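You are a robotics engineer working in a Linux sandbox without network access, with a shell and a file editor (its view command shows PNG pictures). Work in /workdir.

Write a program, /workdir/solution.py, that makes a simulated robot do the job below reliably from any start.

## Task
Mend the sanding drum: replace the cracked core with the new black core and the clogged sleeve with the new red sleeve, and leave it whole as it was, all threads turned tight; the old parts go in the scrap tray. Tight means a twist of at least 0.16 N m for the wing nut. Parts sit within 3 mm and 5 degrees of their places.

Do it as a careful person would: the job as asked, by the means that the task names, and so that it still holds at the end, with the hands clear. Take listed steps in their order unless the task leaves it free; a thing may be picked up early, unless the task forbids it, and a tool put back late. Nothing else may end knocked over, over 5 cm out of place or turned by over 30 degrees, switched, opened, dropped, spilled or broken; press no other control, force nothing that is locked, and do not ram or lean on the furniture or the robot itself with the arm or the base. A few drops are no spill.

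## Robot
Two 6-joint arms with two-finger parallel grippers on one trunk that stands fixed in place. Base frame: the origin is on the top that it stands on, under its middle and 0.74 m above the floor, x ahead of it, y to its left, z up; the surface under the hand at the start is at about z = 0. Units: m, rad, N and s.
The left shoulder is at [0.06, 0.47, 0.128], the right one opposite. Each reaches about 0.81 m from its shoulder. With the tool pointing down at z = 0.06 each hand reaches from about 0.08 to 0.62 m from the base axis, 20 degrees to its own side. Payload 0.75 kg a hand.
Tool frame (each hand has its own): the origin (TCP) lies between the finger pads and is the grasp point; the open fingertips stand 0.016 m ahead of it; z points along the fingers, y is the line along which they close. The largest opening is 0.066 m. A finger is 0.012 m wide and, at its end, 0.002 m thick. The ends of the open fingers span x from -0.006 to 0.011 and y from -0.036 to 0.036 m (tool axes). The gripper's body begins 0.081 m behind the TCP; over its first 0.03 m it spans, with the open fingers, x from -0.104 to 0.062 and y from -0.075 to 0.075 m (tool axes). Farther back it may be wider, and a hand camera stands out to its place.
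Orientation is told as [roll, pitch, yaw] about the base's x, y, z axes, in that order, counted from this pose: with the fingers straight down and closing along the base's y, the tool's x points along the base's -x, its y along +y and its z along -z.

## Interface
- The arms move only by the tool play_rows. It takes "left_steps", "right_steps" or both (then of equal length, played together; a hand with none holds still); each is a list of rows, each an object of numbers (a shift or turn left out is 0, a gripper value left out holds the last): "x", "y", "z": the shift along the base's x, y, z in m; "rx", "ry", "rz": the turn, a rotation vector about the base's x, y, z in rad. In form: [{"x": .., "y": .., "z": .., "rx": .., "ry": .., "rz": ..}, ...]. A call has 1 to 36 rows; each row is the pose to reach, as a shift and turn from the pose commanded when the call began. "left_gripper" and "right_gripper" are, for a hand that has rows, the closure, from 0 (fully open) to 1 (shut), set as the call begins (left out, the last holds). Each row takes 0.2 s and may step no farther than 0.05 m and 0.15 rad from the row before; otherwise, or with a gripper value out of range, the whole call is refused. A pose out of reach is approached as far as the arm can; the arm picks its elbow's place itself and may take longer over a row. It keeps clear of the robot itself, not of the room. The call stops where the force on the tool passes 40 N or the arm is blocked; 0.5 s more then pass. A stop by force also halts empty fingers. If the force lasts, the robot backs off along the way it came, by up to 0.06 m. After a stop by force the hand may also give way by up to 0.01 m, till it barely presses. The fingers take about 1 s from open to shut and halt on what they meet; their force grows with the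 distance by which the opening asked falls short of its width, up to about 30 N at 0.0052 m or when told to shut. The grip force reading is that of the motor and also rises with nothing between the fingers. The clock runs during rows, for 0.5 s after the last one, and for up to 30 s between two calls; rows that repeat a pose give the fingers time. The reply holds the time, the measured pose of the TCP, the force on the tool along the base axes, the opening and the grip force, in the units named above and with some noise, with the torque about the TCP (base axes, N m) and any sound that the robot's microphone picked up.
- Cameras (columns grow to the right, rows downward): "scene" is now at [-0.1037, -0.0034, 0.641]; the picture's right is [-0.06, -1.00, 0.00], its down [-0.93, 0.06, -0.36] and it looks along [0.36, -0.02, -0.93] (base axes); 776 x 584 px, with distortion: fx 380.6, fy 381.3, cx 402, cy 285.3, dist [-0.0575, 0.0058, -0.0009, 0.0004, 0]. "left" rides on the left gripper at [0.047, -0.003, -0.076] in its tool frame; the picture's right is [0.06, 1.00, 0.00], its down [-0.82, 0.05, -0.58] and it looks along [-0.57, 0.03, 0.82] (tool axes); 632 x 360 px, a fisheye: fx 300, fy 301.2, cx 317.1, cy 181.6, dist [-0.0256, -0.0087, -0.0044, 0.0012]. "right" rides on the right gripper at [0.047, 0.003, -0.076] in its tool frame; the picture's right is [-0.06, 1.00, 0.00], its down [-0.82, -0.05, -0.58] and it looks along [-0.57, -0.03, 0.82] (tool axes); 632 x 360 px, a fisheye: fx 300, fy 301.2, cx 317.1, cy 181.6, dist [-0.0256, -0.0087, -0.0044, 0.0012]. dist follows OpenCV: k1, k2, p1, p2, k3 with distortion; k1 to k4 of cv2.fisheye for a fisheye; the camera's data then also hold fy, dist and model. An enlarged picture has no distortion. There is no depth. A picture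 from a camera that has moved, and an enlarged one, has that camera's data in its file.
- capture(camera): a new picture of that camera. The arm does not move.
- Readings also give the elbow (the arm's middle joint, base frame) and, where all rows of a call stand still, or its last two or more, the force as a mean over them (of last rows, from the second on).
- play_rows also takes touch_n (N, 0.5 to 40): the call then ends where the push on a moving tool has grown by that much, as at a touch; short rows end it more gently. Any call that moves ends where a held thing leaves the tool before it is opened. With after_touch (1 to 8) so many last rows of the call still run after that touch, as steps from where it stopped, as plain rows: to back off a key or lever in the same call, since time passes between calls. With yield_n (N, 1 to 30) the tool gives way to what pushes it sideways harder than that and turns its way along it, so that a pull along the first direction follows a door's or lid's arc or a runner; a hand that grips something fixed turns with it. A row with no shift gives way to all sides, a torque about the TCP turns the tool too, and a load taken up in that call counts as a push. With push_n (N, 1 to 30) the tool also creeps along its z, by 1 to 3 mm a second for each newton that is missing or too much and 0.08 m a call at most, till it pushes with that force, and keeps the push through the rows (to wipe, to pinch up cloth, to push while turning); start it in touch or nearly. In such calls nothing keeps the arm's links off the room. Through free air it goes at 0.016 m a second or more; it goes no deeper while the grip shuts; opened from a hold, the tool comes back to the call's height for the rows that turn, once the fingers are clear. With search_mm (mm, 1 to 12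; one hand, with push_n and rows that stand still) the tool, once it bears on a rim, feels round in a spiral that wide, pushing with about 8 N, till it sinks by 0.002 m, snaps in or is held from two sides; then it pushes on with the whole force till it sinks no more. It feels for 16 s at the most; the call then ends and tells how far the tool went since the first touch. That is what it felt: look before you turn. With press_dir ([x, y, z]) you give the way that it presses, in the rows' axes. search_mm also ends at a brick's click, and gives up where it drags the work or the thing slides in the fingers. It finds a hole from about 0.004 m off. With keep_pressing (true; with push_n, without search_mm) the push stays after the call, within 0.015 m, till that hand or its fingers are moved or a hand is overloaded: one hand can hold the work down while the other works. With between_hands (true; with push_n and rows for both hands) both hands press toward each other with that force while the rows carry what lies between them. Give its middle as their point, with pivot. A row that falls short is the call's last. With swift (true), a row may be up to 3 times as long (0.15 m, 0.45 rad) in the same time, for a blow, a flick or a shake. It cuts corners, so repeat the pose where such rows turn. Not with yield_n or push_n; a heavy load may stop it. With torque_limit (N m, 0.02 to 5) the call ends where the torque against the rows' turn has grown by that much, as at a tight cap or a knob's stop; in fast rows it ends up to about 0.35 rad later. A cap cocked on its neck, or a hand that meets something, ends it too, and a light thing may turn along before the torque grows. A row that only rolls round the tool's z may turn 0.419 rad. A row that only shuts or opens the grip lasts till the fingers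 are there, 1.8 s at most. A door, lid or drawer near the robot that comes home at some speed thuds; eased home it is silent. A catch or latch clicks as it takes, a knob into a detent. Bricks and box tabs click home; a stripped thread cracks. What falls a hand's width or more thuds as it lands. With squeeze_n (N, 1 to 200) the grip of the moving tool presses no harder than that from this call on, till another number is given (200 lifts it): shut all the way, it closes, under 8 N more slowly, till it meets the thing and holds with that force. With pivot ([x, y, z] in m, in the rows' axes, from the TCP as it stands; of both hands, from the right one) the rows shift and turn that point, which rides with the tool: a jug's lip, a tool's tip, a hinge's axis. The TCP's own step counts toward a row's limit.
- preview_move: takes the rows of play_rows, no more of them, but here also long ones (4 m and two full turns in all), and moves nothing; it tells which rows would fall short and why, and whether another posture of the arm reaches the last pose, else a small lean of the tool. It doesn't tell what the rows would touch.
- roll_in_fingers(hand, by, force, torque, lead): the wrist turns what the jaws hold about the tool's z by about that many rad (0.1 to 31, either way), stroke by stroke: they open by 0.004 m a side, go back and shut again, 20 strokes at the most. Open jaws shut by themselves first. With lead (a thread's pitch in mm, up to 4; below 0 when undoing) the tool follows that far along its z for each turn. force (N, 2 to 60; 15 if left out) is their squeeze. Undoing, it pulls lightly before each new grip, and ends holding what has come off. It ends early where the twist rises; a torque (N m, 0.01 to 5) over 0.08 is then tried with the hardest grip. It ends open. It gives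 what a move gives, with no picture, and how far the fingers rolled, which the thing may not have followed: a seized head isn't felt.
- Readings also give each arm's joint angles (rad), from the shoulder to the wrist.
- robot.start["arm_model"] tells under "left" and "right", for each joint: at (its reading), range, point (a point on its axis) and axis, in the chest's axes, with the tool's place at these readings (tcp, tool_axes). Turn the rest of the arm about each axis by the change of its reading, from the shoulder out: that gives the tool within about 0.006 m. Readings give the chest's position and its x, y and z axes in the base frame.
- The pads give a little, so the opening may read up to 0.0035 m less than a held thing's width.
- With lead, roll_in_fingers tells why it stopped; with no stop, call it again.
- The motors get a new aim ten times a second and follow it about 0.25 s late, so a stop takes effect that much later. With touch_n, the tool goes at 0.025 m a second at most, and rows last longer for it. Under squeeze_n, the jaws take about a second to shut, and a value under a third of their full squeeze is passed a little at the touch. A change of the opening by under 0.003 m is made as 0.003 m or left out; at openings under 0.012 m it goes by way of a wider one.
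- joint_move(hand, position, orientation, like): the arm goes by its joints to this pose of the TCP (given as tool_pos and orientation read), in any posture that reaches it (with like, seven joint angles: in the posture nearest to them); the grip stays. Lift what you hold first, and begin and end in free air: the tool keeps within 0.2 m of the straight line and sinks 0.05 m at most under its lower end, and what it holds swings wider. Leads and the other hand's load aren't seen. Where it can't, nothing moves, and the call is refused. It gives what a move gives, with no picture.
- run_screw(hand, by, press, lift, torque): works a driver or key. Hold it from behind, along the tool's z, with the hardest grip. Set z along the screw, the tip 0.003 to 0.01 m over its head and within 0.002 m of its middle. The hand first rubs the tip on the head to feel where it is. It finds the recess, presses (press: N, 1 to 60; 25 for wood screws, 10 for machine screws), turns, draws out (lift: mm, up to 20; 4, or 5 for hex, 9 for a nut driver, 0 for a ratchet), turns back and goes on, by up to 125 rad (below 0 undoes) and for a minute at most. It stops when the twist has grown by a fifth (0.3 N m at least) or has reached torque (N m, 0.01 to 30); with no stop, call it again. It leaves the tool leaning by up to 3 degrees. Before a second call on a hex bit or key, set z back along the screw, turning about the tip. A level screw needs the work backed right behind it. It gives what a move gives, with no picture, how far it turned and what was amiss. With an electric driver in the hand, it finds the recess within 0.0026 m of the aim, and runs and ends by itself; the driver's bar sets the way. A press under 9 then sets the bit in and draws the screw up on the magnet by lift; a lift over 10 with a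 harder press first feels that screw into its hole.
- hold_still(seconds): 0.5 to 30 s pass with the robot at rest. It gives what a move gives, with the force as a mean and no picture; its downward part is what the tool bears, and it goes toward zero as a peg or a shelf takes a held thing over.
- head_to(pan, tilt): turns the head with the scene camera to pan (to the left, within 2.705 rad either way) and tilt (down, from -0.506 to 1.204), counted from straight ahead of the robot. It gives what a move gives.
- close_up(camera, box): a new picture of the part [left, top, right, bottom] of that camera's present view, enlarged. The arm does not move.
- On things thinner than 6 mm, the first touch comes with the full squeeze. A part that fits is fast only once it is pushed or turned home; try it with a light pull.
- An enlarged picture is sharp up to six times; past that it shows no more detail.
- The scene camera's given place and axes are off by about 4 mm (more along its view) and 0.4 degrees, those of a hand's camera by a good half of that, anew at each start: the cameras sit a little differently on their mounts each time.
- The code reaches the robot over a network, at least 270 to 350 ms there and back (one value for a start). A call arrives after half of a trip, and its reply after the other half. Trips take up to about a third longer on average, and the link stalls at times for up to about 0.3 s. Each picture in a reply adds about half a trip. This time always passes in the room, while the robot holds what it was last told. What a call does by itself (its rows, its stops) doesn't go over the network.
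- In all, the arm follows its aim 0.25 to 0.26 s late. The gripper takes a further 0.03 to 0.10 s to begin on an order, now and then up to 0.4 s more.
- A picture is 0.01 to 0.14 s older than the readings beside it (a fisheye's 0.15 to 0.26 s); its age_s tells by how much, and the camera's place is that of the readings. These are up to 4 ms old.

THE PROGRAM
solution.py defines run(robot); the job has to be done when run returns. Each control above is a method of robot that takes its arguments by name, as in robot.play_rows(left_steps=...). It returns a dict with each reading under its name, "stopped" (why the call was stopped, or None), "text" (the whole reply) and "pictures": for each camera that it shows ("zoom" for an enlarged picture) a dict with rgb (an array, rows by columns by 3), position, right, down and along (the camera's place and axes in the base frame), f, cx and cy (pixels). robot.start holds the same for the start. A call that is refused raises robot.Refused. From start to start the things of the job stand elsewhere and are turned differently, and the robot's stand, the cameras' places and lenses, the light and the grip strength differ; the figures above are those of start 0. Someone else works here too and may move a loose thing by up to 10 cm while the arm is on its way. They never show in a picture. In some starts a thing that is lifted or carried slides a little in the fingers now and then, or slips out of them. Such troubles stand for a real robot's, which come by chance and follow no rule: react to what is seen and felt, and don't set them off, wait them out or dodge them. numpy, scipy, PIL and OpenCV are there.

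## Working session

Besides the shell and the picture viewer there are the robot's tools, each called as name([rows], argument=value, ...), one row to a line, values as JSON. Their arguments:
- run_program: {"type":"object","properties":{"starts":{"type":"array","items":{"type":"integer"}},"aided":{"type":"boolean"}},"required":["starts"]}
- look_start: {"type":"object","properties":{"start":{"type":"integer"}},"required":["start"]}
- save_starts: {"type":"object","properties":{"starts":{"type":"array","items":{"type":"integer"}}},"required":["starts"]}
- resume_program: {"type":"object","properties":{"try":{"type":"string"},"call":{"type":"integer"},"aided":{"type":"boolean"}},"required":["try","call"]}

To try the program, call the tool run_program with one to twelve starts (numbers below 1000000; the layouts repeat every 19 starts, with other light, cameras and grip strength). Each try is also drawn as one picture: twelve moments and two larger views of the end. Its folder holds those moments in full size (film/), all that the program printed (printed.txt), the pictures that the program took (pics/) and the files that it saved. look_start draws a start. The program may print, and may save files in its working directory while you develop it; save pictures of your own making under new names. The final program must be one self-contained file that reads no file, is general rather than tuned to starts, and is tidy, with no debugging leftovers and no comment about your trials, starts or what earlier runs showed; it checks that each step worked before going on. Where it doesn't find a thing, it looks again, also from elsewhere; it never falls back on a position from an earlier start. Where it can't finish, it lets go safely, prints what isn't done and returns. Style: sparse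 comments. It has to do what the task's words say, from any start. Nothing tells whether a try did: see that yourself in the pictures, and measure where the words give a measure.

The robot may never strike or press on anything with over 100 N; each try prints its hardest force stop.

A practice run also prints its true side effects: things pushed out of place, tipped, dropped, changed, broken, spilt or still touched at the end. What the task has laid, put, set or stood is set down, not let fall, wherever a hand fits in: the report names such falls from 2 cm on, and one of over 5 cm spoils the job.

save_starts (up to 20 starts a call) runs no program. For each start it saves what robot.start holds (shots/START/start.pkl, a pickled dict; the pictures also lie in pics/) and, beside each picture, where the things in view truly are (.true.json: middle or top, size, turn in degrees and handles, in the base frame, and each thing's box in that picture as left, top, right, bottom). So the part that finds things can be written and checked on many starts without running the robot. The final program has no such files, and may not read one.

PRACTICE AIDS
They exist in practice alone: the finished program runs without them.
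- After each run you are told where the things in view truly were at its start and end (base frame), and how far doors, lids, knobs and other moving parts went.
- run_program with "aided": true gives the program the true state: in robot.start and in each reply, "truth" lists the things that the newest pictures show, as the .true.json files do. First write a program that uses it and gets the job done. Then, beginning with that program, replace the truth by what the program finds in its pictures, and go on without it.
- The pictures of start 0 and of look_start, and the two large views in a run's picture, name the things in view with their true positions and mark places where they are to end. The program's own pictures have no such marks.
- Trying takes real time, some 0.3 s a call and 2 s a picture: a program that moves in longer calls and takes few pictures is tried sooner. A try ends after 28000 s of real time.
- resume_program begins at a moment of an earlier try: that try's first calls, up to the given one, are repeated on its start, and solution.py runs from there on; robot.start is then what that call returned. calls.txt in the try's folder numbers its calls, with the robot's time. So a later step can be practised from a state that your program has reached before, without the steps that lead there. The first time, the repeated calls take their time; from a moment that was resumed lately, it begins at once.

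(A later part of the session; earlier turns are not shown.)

```bash
cd /workdir/dev; ls -la; cat mk.sh; wc -l p?.py dv.py; cat p1.py
```

```text
total 372
drwxr-xr-x 3 agent agent  4096 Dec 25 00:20 .
drwxr-xr-x 7 agent agent  4096 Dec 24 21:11 ..
-rw-r--r-- 1 agent agent 88784 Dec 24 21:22 a2.pkl
-rw-r--r-- 1 agent agent  1147 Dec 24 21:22 a2.py
-rw-r--r-- 1 agent agent  1210 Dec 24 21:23 a3.py
-rw-r--r-- 1 agent agent  1716 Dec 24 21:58 a4.py
-rw-r--r-- 1 agent agent  1318 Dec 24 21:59 a5.py
-rw-r--r-- 1 agent agent  2790 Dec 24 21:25 ctl0.py
-rw-r--r-- 1 agent agent  3657 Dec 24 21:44 ctl1.py
-rw-r--r-- 1 agent agent   878 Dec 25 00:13 ds.py
-rw-r--r-- 1 agent agent  4759 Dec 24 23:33 dv.py
-rw-r--r-- 1 agent agent   950 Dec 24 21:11 e1.py
-rw-r--r-- 1 agent agent  2460 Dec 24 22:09 e10.py
-rw-r--r-- 1 agent agent  1594 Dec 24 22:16 e11.py
-rw-r--r-- 1 agent agent   212 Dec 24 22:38 e12.py
-rw-r--r-- 1 agent agent    58 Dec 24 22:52 e13.py
-rw-r--r-- 1 agent agent  2003 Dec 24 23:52 e14.py
-rw-r--r-- 1 agent agent  1272 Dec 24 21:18 e2.py
-rw-r--r-- 1 agent agent  1089 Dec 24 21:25 e3.py
-rw-r--r-- 1 agent agent   308 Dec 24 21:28 e4.py
-rw-r--r-- 1 agent agent  1307 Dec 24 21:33 e5.py
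-rw-r--r-- 1 agent agent  1506 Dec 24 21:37 e6.py
-rw-r--r-- 1 agent agent  2149 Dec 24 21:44 e7.py
-rw-r--r-- 1 agent agent  1548 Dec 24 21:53 e8.py
-rw-r--r-- 1 agent agent  2734 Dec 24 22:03 e9.py
-rw-r--r-- 1 agent agent  7720 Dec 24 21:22 fit0.py
-rw-r--r-- 1 agent agent  1486 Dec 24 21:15 kin0.py
-rw-r--r-- 1 agent agent  2645 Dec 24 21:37 lib0.py
-rw-r--r-- 1 agent agent   149 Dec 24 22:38 mk.sh
-rw-r--r-- 1 agent agent   816 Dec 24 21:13 mont.py
drwxr-xr-x 2 agent agent  4096 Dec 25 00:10 old
-rw-r--r-- 1 agent agent  1840 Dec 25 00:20 p1.py
-rw-r--r-- 1 agent agent 16003 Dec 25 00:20 p2.py
-rw-r--r-- 1 agent agent  6007 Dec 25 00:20 p3.py
-rw-r--r-- 1 agent agent  7868 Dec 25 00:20 p4.py
-rw-r--r-- 1 agent agent 25367 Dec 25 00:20 p5.py
-rw-r--r-- 1 agent agent   379 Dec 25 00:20 p6.py
-rw-r--r-- 1 agent agent  1021 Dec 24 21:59 plot.py
-rw-r--r-- 1 agent agent  1619 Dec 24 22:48 sf.py
-rw-r--r-- 1 agent agent   383 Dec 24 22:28 t1.py
-rw-r--r-- 1 agent agent  1678 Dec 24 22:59 t10.py
-rw-r--r-- 1 agent agent  1735 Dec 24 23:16 t11.py
-rw-r--r-- 1 agent agent   541 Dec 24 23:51 t12.py
-rw-r--r-- 1 agent agent  1328 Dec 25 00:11 t13.py
-rw-r--r-- 1 agent agent  1409 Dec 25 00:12 t14.py
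-rw-r--r-- 1 agent agent   857 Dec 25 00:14 t15.py
-rw-r--r-- 1 agent agent  1872 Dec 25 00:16 t16.py
-rw-r--r-- 1 agent agent  2822 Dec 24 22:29 t2.py
-rw-r--r-- 1 agent agent   326 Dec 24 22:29 t3.py
-rw-r--r-- 1 agent agent   929 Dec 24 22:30 t4.py
-rw-r--r-- 1 agent agent   731 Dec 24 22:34 t5.py
-rw-r--r-- 1 agent agent  1224 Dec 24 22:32 t6.py
-rw-r--r-- 1 agent agent  1252 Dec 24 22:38 t7.py
-rw-r--r-- 1 agent agent   763 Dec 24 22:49 t8.py
-rw-r--r-- 1 agent agent  1268 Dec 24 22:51 t9.py
-rw-r--r-- 1 agent agent  1040 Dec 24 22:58 tl.py
-rw-r--r-- 1 agent agent   285 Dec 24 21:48 truth.py
-rw-r--r-- 1 agent agent  1756 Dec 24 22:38 tv.py
-rw-r--r-- 1 agent agent  1088 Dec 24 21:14 vis0.py
cd /workdir/dev; cat p1.py p2.py p3.py p4.py p5.py dv.py $1 > ../solution.py; python3 -c "import ast;ast.parse(open('/workdir/solution.py').read())"
   85 p1.py
  284 p2.py
  134 p3.py
  187 p4.py
  509 p5.py
   12 p6.py
   65 dv.py
 1276 total
import re
from contextlib import suppress
from functools import partial
from itertools import product

import cv2
import numpy as np
from scipy.optimize import least_squares
from scipy.spatial import cKDTree
from scipy.spatial.transform import Rotation

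inv, norm = np.linalg.inv, np.linalg.norm
DOWN = np.diag([-1., 1., -1.])


class Trouble(Exception):
    """A step did not work and cannot be mended."""


class Mishap(Exception):
    """A step went wrong and can be tried again."""


def turn(vector):
    return Rotation.from_rotvec(vector).as_matrix()


def turn_vector(R):
    return Rotation.from_matrix(R).as_rotvec()


def unit(v):
    return v / (norm(v, axis=-1, keepdims=True) + 1e-12)


def pose(p, R=None):
    T = np.eye(4)
    T[:3, 3] = p
    T[:3, :3] = np.eye(3) if R is None else R
    return T


def upright(x, y, z=0., yaw=0.):
    return pose([x, y, z], turn([0, 0, yaw]))


def lifted(T, dz):
    return pose([0, 0, dz]) @ T


def apply(T, points):
    return np.asarray(points) @ T[:3, :3].T + T[:3, 3]


def gap(A, B):
    """Shift and turn that lead from pose A to pose B."""
    return np.r_[B[:3, 3] - A[:3, 3], turn_vector(B[:3, :3] @ A[:3, :3].T)]


def moved(T, step):
    return pose(T[:3, 3] + step[:3], turn(step[3:]) @ T[:3, :3])


def between(A, B, step, angle):
    g = gap(A, B)
    n = max(1, int(np.ceil(max(norm(g[:3]) / step, norm(g[3:]) / angle))))
    return [moved(A, g * i / n) for i in range(1, n + 1)]


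def tool(p, yaw, tilt=0.):
    """Tool pose with the fingers down, leaning by tilt towards the heading yaw."""
    return pose(p, turn([0, 0, yaw]) @ turn([0, -tilt, 0]) @ DOWN)


def heading(T):
    return np.arctan2(-T[0, 1], T[1, 1])


def lean(T):
    return np.arctan2(-T[2, 0], -T[2, 2])


def wrap(angle, period=2 * np.pi):
    return (angle + period / 2) % period - period / 2
```

```bash
cd /workdir/dev; cat p2.py
```

```text
COOL, DARK, RED, YELLOW, ANY, STEEL, HIDES = range(7)


def rings(*profile):
    """Points of a turned body, from pairs of radius and height in mm."""
    a = np.linspace(0, 2 * np.pi, 72, endpoint=False)
    return np.vstack([np.c_[r * np.cos(a), r * np.sin(a), np.full(72, z)] for r, z in profile]) / 1000


def slab(length, width, corner, *profile):
    """Points of a rounded rectangle, from pairs of inset and height in mm."""
    points = rings(*[(corner - inset, z) for inset, z in profile])
    return points + np.sign(points) * [length / 2 - corner, width / 2 - corner, 0] / 1000


def wing(side):
    edge = (10.6, 3.2), (18.8, 6.3), (23.8, 18), (23.9, 19.6), (22.8, 21.7), (20.5, 23.6), (19, 23.8), (17.3, 23), (9, 14)
    return np.array([[x, side * r, z] for r, z in edge for x in (-2.5, 2.5)]) / 1000


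def fingers(width):
    corners = np.array([[8.4, .25, 16.8], [-1.7, .25, 16.8], [8.4, 1.7, 16.8], [-1.7, 1.7, 16.8],
                        [24, .25, -63.2], [-15.4, .25, -63.2], [24, 37.6, -63.2], [-15.4, 37.6, -63.2]]) / 1000
    return [((corners + [0, width / 2, 0]) * [1, side, 1], DARK, 2 + side) for side in (-1, 1)]


# A shape is a list of convex pieces, from the top down: points, look of the edge, group for the coarse search.
CORE = rings((21, 0), (23, 2), (23, 48), (21, 50))
SLEEVE = rings((25.5, 0), (26, .5), (26, 49), (25.5, 49.5))
SHAPES = {
    'wing nut': [(rings((5.25, 14.2)), ANY, 1), (wing(1), ANY, 1), (wing(-1), ANY, 1), (rings((9, 14.2)), ANY, 1),
                 (rings((11.25, 0), (9, 14.2)), ANY, 1), (rings((11.25, 0)), ANY, 1), (rings((5.25, 0)), ANY, 1)],
    'washer': [(rings((6.5, 12)), ANY, 0), (rings((24.25, 12)), ANY, 1), (rings((25.5, 10.75)), STEEL, 1),
               (rings((24.25, 0), (25.5, 1.25), (25.5, 10.75), (24.25, 12)), HIDES, 0)],
    'clogged sleeve': [(rings((24.2, 49.5)), ANY, 1), (SLEEVE, ANY, 1), (rings((24.2, 0)), ANY, 1)],
    'red sleeve': [(rings((24.2, 49.5)), ANY, 0), (SLEEVE, RED, 1), (rings((24.2, 0)), ANY, 0)],
    'cracked core': [(CORE, ANY, 1)],
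    'black core': [(CORE, DARK, 1)],
    'tray': [(slab(170, 130, 12, (3, 0), (0, 35)), YELLOW, 1)]}
SEATS = {'wing nut': .136, 'washer': .124, 'clogged sleeve': .074, 'red sleeve': .074, 'cracked core': .074,
         'black core': .074}
TIP = .154
CELL = .0025
GRID = np.moveaxis(np.mgrid[-.15:.6:CELL, -.55:.55:CELL], 0, -1)

# Size, height and colour of the patch that a thing makes on the bench.
PATCHES = {
    'stand': ((.08, .12), .008, lambda light, red, yellow: (red + yellow < -.13) & (light > -.9) & (light < .05)),
    'tray': ((.17, .13), .018, lambda light, red, yellow: (yellow > .28) & (red < .25)),
    'black core': ((.046, .046), .025, lambda light, red, yellow: (light < -1) & (red < .2)),
    'red sleeve': ((.052, .052), .025, lambda light, red, yellow: red > .3)}


# How a part may come to rest: lean of its axis, and roll about it.
LYING = [(0, 0), (np.pi / 2, 0)]
RESTS = {'wing nut': [(0, 0), (1.745, .24), (1.745, -.24), (np.pi, 0), (.6, 0), (.6, np.pi / 2)], 'washer': [(0, 0), (.3, 0)],
         'clogged sleeve': LYING, 'red sleeve': LYING, 'cracked core': LYING, 'black core': LYING}


def body(name, T):
    return apply(T, np.vstack([piece[0] for piece in SHAPES[name]]))


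def foot(name, T):
    """The point under a part's middle, level with its lowest point."""
    points = body(name, T)
    return np.r_[points[:, :2].mean(0), points[:, 2].min()]


def slant(T):
    return np.arccos(np.clip(T[2, 2], -1, 1))


def is_bench(light, red, yellow):
    return (light > -.75) & (red + yellow > -.11) & (red + yellow < .28)


def stand_shape(stack):
    """The stand with these parts on it, lowest first."""
    top = 1000 * max([.074] + [SEATS[name] + body(name, np.eye(4))[:, 2].max() for name in stack])
    pieces = [] if 'wing nut' in stack else [(rings((4, 154.5)), ANY, 0), (rings((4, 154.5), (5, 153.5), (5, top)), HIDES, 0)]
    shown = [name for name in stack if name != 'wing nut'][-1:]
    for name in reversed(stack):
        pieces += [(points + [0, 0, SEATS[name]], cue if name in shown else HIDES, 2 * group)
                   for points, cue, group in SHAPES[name] if points[:, 2].any()]
    return pieces + [(rings((26, 62), (26.5, 62.7), (26.5, 73.3), (26, 74)), COOL, 0 if stack else 2),
                     (slab(54, 54, 4, (0, 8), (0, 48)), HIDES, 0),
                     (slab(80, 120, 1.5, (.7, 0), (0, 1), (0, 7), (.7, 8)), COOL, 1)]


def patches(size, mask, other, seen):
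    """Places where the mask fills a patch of this size with little else around it, best first."""
    yaws = np.arange(0, np.pi, np.pi / 18) if size[0] != size[1] else [0.]
    half = int((norm(size) / 2 + .03) / CELL)
    cells = np.moveaxis(np.mgrid[-half:half + 1, -half:half + 1], 0, -1) * CELL
    scores = []
    for yaw in yaws:
        out = (abs(cells @ turn([0, 0, yaw])[:2, :2]) - np.array(size) / 2).max(-1)
        inner, band = out < 0, (out > .012) & (out < .028)
        hits, area, clutter, around = [cv2.filter2D((m & seen).astype(np.float32), -1, k / k.sum(), borderType=0)
                                       for m, k in ((mask, inner), (seen, inner), (other, band), (seen, band))]
        scores.append(hits / (area + .1) * (1 - 1.6 * clutter / (around + .05)))
    score, which = np.max(scores, 0), np.argmax(scores, 0)
    for _ in range(8):
        at = np.unravel_index(score.argmax(), score.shape)
        if score[at] > .08:
            yield upright(*GRID[at], 0, yaws[which[at]])
        score[norm(GRID - GRID[at], axis=2) < max(.05, min(size))] = 0


def sample(image, spots):
    flat = spots.astype(np.float32).reshape(len(spots), -1, 2)
    return cv2.remap(image, flat, None, cv2.INTER_LINEAR, borderMode=cv2.BORDER_REPLICATE).reshape(*spots.shape[:-1], -1)


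class Shot:
    """A picture, and the fitting of shapes to its edges."""

    def __init__(self, picture, correction=np.eye(4)):
        axes = Rotation.from_matrix(np.array([picture[k] for k in ('right', 'down', 'along')]).T).as_matrix()
        self.T = correction @ pose(picture['position'], axes)
        self.K = np.array([[picture['f'], 0, picture['cx']], [0, picture.get('fy', picture['f']), picture['cy']], [0, 0, 1]])
        rgb = cv2.undistort(picture['rgb'], self.K, np.array(picture.get('dist', np.zeros(5)), float))
        self.image = cv2.GaussianBlur(rgb.astype(np.float32), (0, 0), .7)
        r, g, b = np.log(cv2.GaussianBlur(self.image, (0, 0), .8) + 12).transpose(2, 0, 1)
        light = (r + g + b) / 3
        self.cues = np.stack([4 * (b - r), -1.5 * light, 3 * (r - g), 3 * (g - b), 5 * light, 4 * (b - r)])
        self.covers = []

    def project(self, points):
        local = (points - self.T[:3, 3]) @ self.T[:3, :3]
        return local[..., :2] / np.maximum(local[..., 2:], 1e-3) * self.K.diagonal()[:2] + self.K[:2, 2]

    def hull(self, points):
        points = points[cv2.convexHull(self.project(points).astype(np.float32), returnPoints=False)[:, 0]]
        points = np.vstack([points, points[:1]])
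        spots = self.project(points)
        return points, spots, unit(np.diff(spots, axis=0))[:, ::-1] * [1, -1]

    def cover(self, shape, T):
        self.covers += [self.hull(apply(T, piece[0])) for piece in shape]

    def shows(self, spots, covers, margin=3):
        seen = ((spots > 5) & (spots < np.array(self.image.shape[1::-1]) - 6)).all(-1)
        for _, corners, normals in covers:
            seen &= (spots @ normals.T - (corners[:-1] * normals).sum(1)).max(-1) > margin
        return seen

    def outline(self, shape, T):
        """Points on the visible edges, with their outward normals in the picture, cues and groups."""
        covers, found = list(self.covers), []
        above = unit(apply(inv(T), self.T[:3, 3]))[2]
        for points, cue, group in shape if above > .3 else shape[::-1]:
            if not np.ptp(points[:, 2]) and (above if points[0, 2] else -above) < .15:
                continue
            corners, spots, normals = hull = self.hull(apply(T, points))
            run = np.r_[0, np.cumsum(norm(np.diff(spots, axis=0), axis=1))]
            at = np.linspace(0, run[-1], int(np.clip(run[-1] / 5, 40, 300)), endpoint=False)
            points = np.c_[[np.interp(at, run, c) for c in corners.T]].T
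            keep = self.shows(self.project(points), covers) & (cue != HIDES)
            side = np.searchsorted(run, at[keep], 'right') - 1
            found.append((points[keep], normals[side], np.full(len(side), cue), np.full(len(side), group)))
            covers.append(hull)
        return [np.concatenate(column) for column in zip(*found)]

    def read_cues(self, spots, cues, blur=0):
        values = np.zeros(spots.shape[:-1])
        for cue in set(cues):
            image = cv2.GaussianBlur(self.cues[cue], (0, 0), blur) if blur else self.cues[cue]
            values[cues == cue] = sample(image, spots[cues == cue])[..., 0]
        return values

    def best_shift(self, spots, normals, cues, reach, steps=25):
        """The shift in the picture that lays these edges best, and its score."""
        step = max(1.5, reach / steps)
        line = np.arange(-reach, reach + step / 2, step) if reach else np.zeros(1)
        shifts = np.stack(np.meshgrid(line, line), -1).reshape(-1, 2)
        few = slice(None, None, 1 + len(spots) // 120)
        spots, across, cues = spots[few, None] + shifts, (step + 1) * normals[few, None], cues[few]
        along = across[..., ::-1] * [1, -1]
        a, b, c, d = self.read_cues(np.stack([spots - across, spots + across, spots - along, spots + along], 1),
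                                    cues, step / 2).transpose(1, 0, 2)
        score = (np.where(cues[:, None] == ANY, abs(a - b), a - b) - abs(c - d)).clip(-.2, .6).mean(0)
        return shifts[score.argmax()], score.max()

    def edges(self, spots, normals, cues, span):
        """How far along its normal each edge lies, and whether one was found."""
        t = np.arange(-span - 4, span + 4.1, .5)
        line = spots[:, None] + t[:, None] * normals[:, None]
        along = normals[:, None, ::-1] * [1.5, -1.5]
        colour = sum(sample(self.image, line + k * along) for k in (-1, 0, 1)) / 3
        slope = norm(colour[:, 2:] - colour[:, :-2], axis=2)[:, 6:-6]
        cue = self.read_cues(line, cues)
        fits = np.where(cues[:, None] >= ANY, 1, (cue[:, :-16] + cue[:, 3:-13] - cue[:, 13:-3] - cue[:, 16:]).clip(0, 2) / 2)
        t, peak = t[8:-8], (slope[:, 1:-1] >= slope[:, :-2]) & (slope[:, 1:-1] >= slope[:, 2:])
        score = np.sqrt(slope[:, 1:-1]) * fits * peak * np.exp(-(t / span) ** 2)
        i, k = np.arange(len(spots)), score.argmax(1)
        a, b, c = slope[i, k], slope[i, k + 1], slope[i, k + 2]
        return t[k] + .25 * (a - c) / np.minimum(a - 2 * b + c, -1e-6), peak[i, k] & (fits[i, k] > .15) & (b > 3)

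    def fit(self, shape, guess, spread, reach=0, start=None):
        """The pose of a shape near the guess, and the share of its edges that the picture bears out."""
        T, prior = guess if start is None else start, np.diag(1 / np.array(spread) ** 2)
        coarse = [(reach, 6), (max(10, reach / 3), 6), (max(6, reach / 12), 5)] if reach else [(0, 8)]
        for stage, (reach, span) in enumerate(coarse + [(0, 5), (0, 3), (0, 2), (0, 2)]):
            points, normals, cues, groups = self.outline(shape, T)
            if (groups > 0).sum() < 12:
                return guess, 0.
            spots, shifts = self.project(points), np.zeros((len(points), 2))
            for group in set(groups) - {0} if reach else ():
                mine = groups == group if stage else groups > 0
                shifts[mine] = self.best_shift(spots[mine], normals[mine], cues[mine], reach)[0]
            offset, found = self.edges(spots + shifts, normals, cues, span)
            found &= (groups > 0) | (not reach)
            axes = turn([0, 0, heading(guess)]).T
            motions = [*axes, *[np.cross(axis, points - T[:3, 3]) for axis in axes]]
            J = np.array([((self.project(points + 1e-5 * m) - spots) * normals).sum(1) for m in motions]).T / 1e-5
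            back = (gap(T, guess).reshape(2, 3) @ axes.T).ravel()
            miss, offset = offset, offset + (shifts * normals).sum(1)
            for scale in np.geomspace(span, max(.6, span / 4), 5):
                weight = found / (1 + (miss / scale) ** 2) ** 2 / (2 * max(1, span / 3)) ** 2
                x = np.linalg.solve((J.T * weight) @ J + prior, (J.T * weight) @ offset + prior @ back)
                miss = offset - J @ x
            T = moved(T, (x.reshape(2, 3) @ axes).ravel())
        good = found & (abs(miss) < 1.5)
        return T, min(good[groups == group].mean() for group in set(groups) - {0})

    def match(self, shape, guess, spread, reach=0):
        """Fits again from nearer and farther, since an edge close by can mislead one fit."""
        T, share = self.fit(shape, guess, spread, reach)
        for depth, side in (.045, .0005), (-.045, -.0005), (.025, .001), (0, -.0015), (0, .0015), (-.025, 0):
            if .3 < share < .9:
                start = pose(depth * (T[:3, 3] - self.T[:3, 3]) + side * self.T[:3, 1]) @ T
                T, share = max((T, share), self.fit(shape, guess, spread, start=start), key=lambda f: f[1])
        return T, share

    def pixels(self, length, point):
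        return length * self.K[0, 0] / norm(point - self.T[:3, 3])

    def box_round(self, spot, box):
        """The part of the box that this picture was taken of which shows the spot and its surroundings."""
        low, high = np.reshape(box, (2, 2))
        scale = (high - low) / self.image.shape[1::-1]
        half = np.clip(self.pixels(.08, spot) * scale.mean(), 45, 130)
        middle = np.clip(low + self.project(spot + [0, 0, .012]) * scale, low + half, high - half)
        return [int(v) for v in (*(middle - half), *(middle + half))]

    def likeliest(self, shape, guesses, spread, reach, count):
        """The best fit among the guesses whose edges promise most."""
        def promise(T):
            points, normals, cues, groups = self.outline(shape, T)
            main = groups > 0
            return self.best_shift(self.project(points[main]), normals[main], cues[main], reach, 14)[1] if main.sum() > 25 else -1
        fits = [self.fit(shape, T, spread, reach) for T in sorted(guesses, key=promise)[-count:]]
        return self.match(shape, max(fits, key=lambda f: f[1])[0], spread)

    def recognise(self, name, spot):
        """The pose of a loose part near this spot, however it lies."""
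        guesses = []
        for tip, roll in RESTS[name]:
            R = turn([0, tip, 0]) @ turn([0, 0, roll])
            rest = pose(-foot(name, pose([0, 0, 0], R)), R)
            yaws = np.arange(0, 2 * np.pi, np.pi / 12) if tip or name == 'wing nut' else [0]
            guesses += [upright(*spot[:2], 0, yaw) @ rest for yaw in yaws]
        return self.likeliest(SHAPES[name], guesses, [.012, .012, .012, .1, .1, .1], self.pixels(.02, spot), 10)

    def chart(self, height):
        """The level at this height seen from above: light, red and yellow against the bench's, and what is in view."""
        spots = self.project(np.dstack([GRID, np.full(GRID.shape[:2], height)]))
        seen = self.shows(spots, self.covers)
        r, g, b = np.log(sample(self.image, spots) + 12).transpose(2, 0, 1)
        tints = np.array([(r + g + b) / 3, r - g, g - b])
        bench = seen & (tints[0] > 4.5) & (tints[1] + tints[2] > .15) & (tints[2] < .5)
        return tints - (np.median(tints[:, bench], 1)[:, None, None] if bench.any() else 0), seen

    def find(self, name, shape):
        size, height, colour = PATCHES[name]
        tints, seen = self.chart(height)
        for guess in patches(size, colour(*tints), ~is_bench(*tints), seen):
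            T, share = self.fit(shape, guess, [.01, .01, 1e-4, 1e-4, 1e-4, .1], .012 * self.K[0, 0] / self.T[2, 3])
            if share > (.5 if name == 'tray' else .7):
                return T
        return None
```

```bash
cd /workdir/dev; cat p3.py p4.py
```

```text
class Chain:
    """Kinematics of one arm."""

    def __init__(self, start, side):
        model = start['arm_model'][side]
        chest = pose(start['chest position'], np.array(start['chest axes']).T)
        self.used = [i for i, a in enumerate(model['axis']) if norm(a) > .5]
        self.zero = np.array(model['at'])[self.used]
        self.limits = np.array(model['range'])[self.used]
        self.points = apply(chest, model['point'])[self.used]
        self.axes = unit(np.array(model['axis'])[self.used] @ chest[:3, :3].T)
        self.tip = chest @ pose(model['tcp'], Rotation.from_matrix(np.array(model['tool_axes']).T).as_matrix())

    def forward(self, q):
        T, axes, points = np.eye(4), [], []
        for E, a, p in zip(turn(self.axes * (q - self.zero)[:, None]), self.axes, self.points):
            axes.append(T[:3, :3] @ a)
            points.append(apply(T, p))
            T = T @ pose(p - E @ p, E)
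        T = T @ self.tip
        return T, np.vstack([np.cross(axes, T[:3, 3] - points).T, np.array(axes).T])

    def solve(self, T, q):
        q = np.array(q, float)
        for _ in range(30):
            now, J = self.forward(q)
            e = gap(now, T)
            if abs(e).max() < 1e-5:
                break
            d = np.linalg.solve(J.T @ J + 1e-5 * np.eye(6), J.T @ e)
            q += d * min(1, .4 / abs(d).max())
        return q


class Arm:
    """One arm, steered in true coordinates through its sag, friction and joint offsets."""

    def __init__(self, robot, side):
        self.robot, self.side, self.reply = robot, side, robot.start
        self.chain = Chain(robot.start, side)
        self.command, self.adrift = self.read(), True
        self.offsets = np.zeros(6)
        self.bias = np.zeros((2, 6))

    def reading(self, name):
        return np.array(self.reply[f'{self.side}_{name}'])

    def read(self):
        return pose(self.reading('tool_pos'), Rotation.from_euler('xyz', self.reading('orientation')).as_matrix() @ DOWN)

    def joints(self):
        return self.chain.solve(self.read(), self.reading('joint angles')[self.chain.used])

    def where(self):
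        return self.chain.forward(self.joints() + self.offsets)[0]

    def trail(self, q, sense):
        """How far each joint's command has to lead it when it turns in this sense."""
        lever = self.chain.forward(q)[1][2]
        forth = np.array([.0025, -.002, -.0015, .003, .003 + .07 * lever[4], .003]) + self.bias[0]
        back = np.array([-.0025, .07 * lever[1], -.013, -.003, -.003 + .07 * lever[4], -.003]) + self.bias[1]
        return (forth + back) / 2 + sense * (forth - back) / 2

    def play(self, poses, grip=None, **options):
        """Sends the poses as rows; returns why the robot stopped, if it did."""
        if grip is not None:
            options[f'{self.side}_gripper'] = float(grip)
        for i in range(0, len(poses), 36):
            part = poses[i:i + 36]
            rows = [dict(zip(('x', 'y', 'z', 'rx', 'ry', 'rz'), map(float, gap(self.command, T)))) for T in part]
            self.reply = self.robot.play_rows(**{f'{self.side}_steps': rows}, **options)
            stop = self.reply['stopped']
            if stop:
                self.command, self.adrift = self.command_after(stop, [self.command] + part), True
                return stop
            self.command = part[-1]
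        return None

    def command_after(self, stop, poses):
        row = re.search(r'row (\d+)', stop)
        if not row or 'line' not in stop:
            return self.read()
        last, way = poses[min(int(row[1]), len(poses) - 1)], unit(gap(poses[1], poses[-1])[:3])
        return pose(way * (way @ gap(last, self.read())[:3])) @ last

    def move(self, *goals, step=.03, learn=True, **options):
        here, q = self.where(), self.joints() + self.offsets
        poses, sense, rest = [self.command], np.zeros(6), q
        for goal in goals:
            for T in between(here, goal, step, .12):
                q = self.chain.solve(T, q)
                sense, rest = np.where(abs(q - rest) > .001, [np.sign(q - rest), q], [sense, rest])
                aim = self.chain.forward(q - self.offsets + self.trail(q, sense))[0]
                poses += between(poses[-1], aim, .049, .148)
            here = goal
        stop = self.play(poses[1:] + poses[-1:], **options)
        if learn and not stop:
            miss = np.clip(q - self.offsets - self.joints(), -.015, .015) * (sense != 0)
            self.bias += miss * (.375 + .125 * np.outer([1, -1], sense))
        return stop

    def settle(self, goal, within=.001, tries=5):
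        for _ in range(tries):
            self.move(goal)
            miss = gap(self.where(), goal)
            if norm(miss[:2]) < within and abs(miss[2]) < 1.5 * within:
                break

    def keep_at(self, point):
        miss = point - self.where()[:3, 3]
        if norm(miss) > .002:
            self.play([pose(.8 * miss.clip(-.006, .006)) @ self.command])

    def anchor(self):
        """A short move by the joints fixes the commanded pose anew."""
        T = lifted(self.read(), .012)
        angles = Rotation.from_matrix(T[:3, :3] @ DOWN).as_euler('xyz')
        with suppress(self.robot.Refused):
            self.reply = self.robot.joint_move(hand=self.side, position=T[:3, 3].tolist(), orientation=angles.tolist(),
                                               like=self.reading('joint angles').tolist())
            self.command, self.adrift = T, False
            self.bias *= 0

    def grip(self, closure, **options):
        self.play([self.command], grip=closure, **options)
        return float(self.reading('grip_width'))

    def roll(self, angle, pace=.41, **options):
        """Turns the hand about its own axis, anticlockwise from above for a positive angle."""
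        way = np.r_[0, 0, 0, -angle * self.command[:3, 2]]
        n = int(np.ceil(abs(angle) / pace))
        return self.play([moved(self.command, way * i / n) for i in range(n + 1)], **options)


NARROW, WIDE = [187, 0, 447, 260], [67, 0, 567, 360]
EYE, SIGHT = np.array([.047, 0, -.076]), np.array([-.34, 0, .94])
PAD, FINGERTIP = np.array([.003, 0, .009]), np.array([.003, 0, .0168])
TRAVEL = .205
TILTS = (0, .2, .35, .5, .62, .75, -.2, -.35, -.5, -.62)
LOOKOUTS = np.array([[.09, 0, 0], [.03, .14, 0], [.03, -.14, 0], [-.1, .1, 0], [-.1, -.1, 0], [.1, .3, 0], [.1, -.3, 0]])
SCRAP = 'clogged sleeve', 'cracked core'
NUT_FREE, PITCH = .145, .0015
FORK, SWING = .52, 1.92
# Opening on the part, height of the grip over its foot, reach of the fingertips past that, squeeze.
GRIPS = {'wing nut': (.0467, .0185, .0143, 20), 'washer': (.0504, .006, .0033, 15),
         'clogged sleeve': (.0508, .024, .008, 8), 'red sleeve': (.0498, .023, .008, 10),
         'cracked core': (.045, .024, .008, 15), 'black core': (.0435, .023, .008, 15)}
# Boxes round the open hand in its own axes: lowest and highest corner.
HULL = np.array([[[-4 - .15 * d, -35 - .42 * d, 16 - d], [10 + .2 * d, 35 + .42 * d, 26 - d]] for d in range(10, 101, 10)]
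                + [[[28, -25, -90], [65, 25, -62]], [[-104, -75, -300], [62, 75, -81]]]) / 1000
HEELS = np.array([[.065, 0, -.062], [-.104, 0, -.081]])
# The robot's own parts on the bench: the leaning post of its head, and the foot of an arm.
POST = np.vstack([rings((42, z)) - [z / 6000, 0, 0] for z in range(50, 400, 25)])[::4]
FOOT = rings((110, 20), (75, 80), (60, 160))[::2]


def viewing(point, yaw, tilt, distance):
    return tool(point, yaw, tilt) @ pose(-EYE - distance * SIGHT)


def backed(grip, distance):
    """The pose from which the camera sees what this grip is to take."""
    return grip @ pose(PAD - EYE - distance * SIGHT)


def gripping(name, T, yaw, tilt):
    _, height, depth, _ = GRIPS[name]
    point = apply(T, [0, 0, height])
    room = (point[2] - foot(name, T)[2] - .005 * abs(np.sin(tilt))) / np.cos(tilt)
    return tool(point, yaw, tilt) @ pose([0, 0, min(depth, room)] - FINGERTIP)


def putting(name, held, spot, yaw, tilt):
    T = tool([0, 0, 0], yaw, tilt)
    return pose(spot - foot(name, T @ held)) @ T


def tidied(name, T):
    """The same pose of a part, level if it nearly is, and with a round part's y axis level."""
    if slant(T) < .1:
        return upright(*T[:3, 3], heading(T))
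    if name == 'wing nut':
        return T
    return upright(*T[:3, 3], np.arctan2(T[1, 2], T[0, 2])) @ pose([0, 0, 0], turn([0, slant(T), 0]))


def aloft(T):
    return lifted(T, max(0, TRAVEL - T[2, 3]))


def aside(T, tilt):
    """The pose from which the camera sees the spindle past a held part."""
    return upright(*(.01 if tilt > 0 else .028) * np.array([np.cos(heading(T)), np.sin(heading(T))])) @ T


def cloud(shape, T):
    points = np.vstack([np.linspace(p, np.roll(p, 1, 0), 20).reshape(-1, 3) for p, _, _ in shape])
    return np.unique((apply(T, points) / .005).round(), axis=0) * .005


def clearance(T, points):
    out = abs(apply(inv(T), points)[:, None] - HULL.mean(1)) - np.diff(HULL, axis=1)[:, 0] / 2
    return min((norm(out.clip(0), axis=2) + out.max(2).clip(max=0)).min(), apply(T, HEELS)[:, 2].min() - .003)


class Hand(Arm):
    """An arm with its camera, and what it holds."""

    def __init__(self, robot, side):
        super().__init__(robot, side)
        self.mount, self.views = np.eye(4), []
        self.stand = self.load = self.held = self.span = None
        self.resting = False

    def azimuth(self, point):
        return np.arctan2(*(point - self.chain.points[0])[1::-1])

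    def twist(self, T):
        return wrap(heading(T) - self.azimuth(T[:3, 3]))

    def reaches(self, T):
        chain = self.chain
        waist = chain.zero[0] + chain.axes[0, 2] * wrap(self.azimuth(T[:3, 3]) - self.azimuth(chain.tip[:3, 3]))
        q = chain.solve(T, [waist, 0, 1.4, 0, 1.5, 0])
        inside = (q > chain.limits[:, 0] + .15).all() and (q < chain.limits[:, 1] - .15).all()
        return inside and q[2] > .62 and norm(gap(chain.forward(q)[0], T)) < .001

    def go(self, *goals, **options):
        self.resting = False
        stop = self.move(*goals, **options)
        if self.load and abs(self.reading('grip_width') - self.span) > .005:
            name, self.load = self.load, None
            raise Mishap(f'the {name} has left the fingers')
        if stop:
            raise Mishap(f'the {self.side} arm was stopped')

    def lower(self, goal):
        """Goes down in short stages; returns whether the way was free."""
        for T in between(self.where(), goal, .014, 1):
            self.go(T, step=.005, learn=False)
            if gap(T, self.where())[2] > .006:
                return False
        return True

    def enclose(self, goal):
        self.travel(lifted(goal, .05))
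        self.go(lifted(goal, .04))
        if not self.lower(goal):
            raise Mishap('the fingers came down on something')
        self.settle(goal)

    def swing(self, spot, twist, pace=.41, **options):
        """Rolls the hand over this spot to this twist; returns whether it met resistance."""
        for _ in range(5):
            stop = self.roll(twist - self.twist(self.where()), pace, **options)
            if not stop or 'left the tool' not in stop:
                break
            self.move(pose(spot, self.where()[:3, :3]), learn=False)
        return bool(stop)

    def rise(self):
        if self.where()[2, 3] < TRAVEL - .01:
            self.go(aloft(self.where()), step=.015)
        if not self.load and self.reading('grip_width') < .064:
            self.grip(0)
        if self.adrift:
            self.anchor()

    def travel(self, goal):
        way = gap(self.where(), goal)
        if norm(way[:2]) < .04 and norm(way[3:]) < .5 and abs(self.twist(goal) - self.twist(self.where())) < .5:
            return self.go(goal, step=.015)
        self.rise()
        ends = self.where(), aloft(goal)
        middle = (ends[0][:3, 3] + ends[1][:3, 3]) / 2
        twist, tilt = np.mean([(self.twist(T), lean(T)) for T in ends], 0)
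        self.go(tool(middle, self.azimuth(middle) + twist, tilt), ends[1], goal)

    def rest(self):
        if not self.resting:
            self.travel(tool([.3, self.chain.points[0, 1], .32], 0))
            self.resting = True

    def shot(self, box=NARROW):
        picture = self.robot.close_up(camera=self.side, box=box)['pictures']['zoom']
        return Shot(picture, self.where() @ self.mount @ inv(self.read()))

    def look(self, box=NARROW):
        shot = self.shot(box)
        shot.cover(fingers(self.reading('grip_width')), self.where())
        return shot

    def sight_fingers(self):
        """Finds where the camera truly sits on the hand."""
        T, share = self.shot().match(fingers(self.reading('grip_width')), self.where(), [.003] * 3 + [.004] * 3, 40)
        if share > .6:
            self.mount = inv(T) @ self.where() @ self.mount
        return share > .6

    def learn(self, stand, anchor):
        """Fits the joints' offsets to all views of the stand."""
        self.views.append((self.joints(), inv(self.where()) @ stand @ pose([0, 0, .1])))

        def errors(x):
            misses = [gap(upright(*x[6:8], .1, x[8]), self.chain.forward(q + x[:6])[0] @ seen) for q, seen in self.views]
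            return np.r_[np.ravel(misses / np.repeat([.001, .005], 3)), x[:6] / [.02, .02, .02, .04, .04, .06],
                         (x[6:8] - anchor[:2, 3]) / .006]

        start = np.r_[self.offsets, stand[:2, 3], heading(stand)]
        self.offsets = least_squares(errors, start, x_scale=.01, loss='soft_l1', f_scale=2).x[:6]
        self.keep_stand(self.where() @ self.views[-1][1] @ pose([0, 0, -.1]))

    def keep_stand(self, T):
        self.stand = upright(*(apply(T, [0, 0, .14]) - [0, 0, .14]), heading(T))

    def release(self):
        self.load = None
        self.grip(max(0, .85 - self.reading('grip_width') / .066), squeeze_n=200)
```

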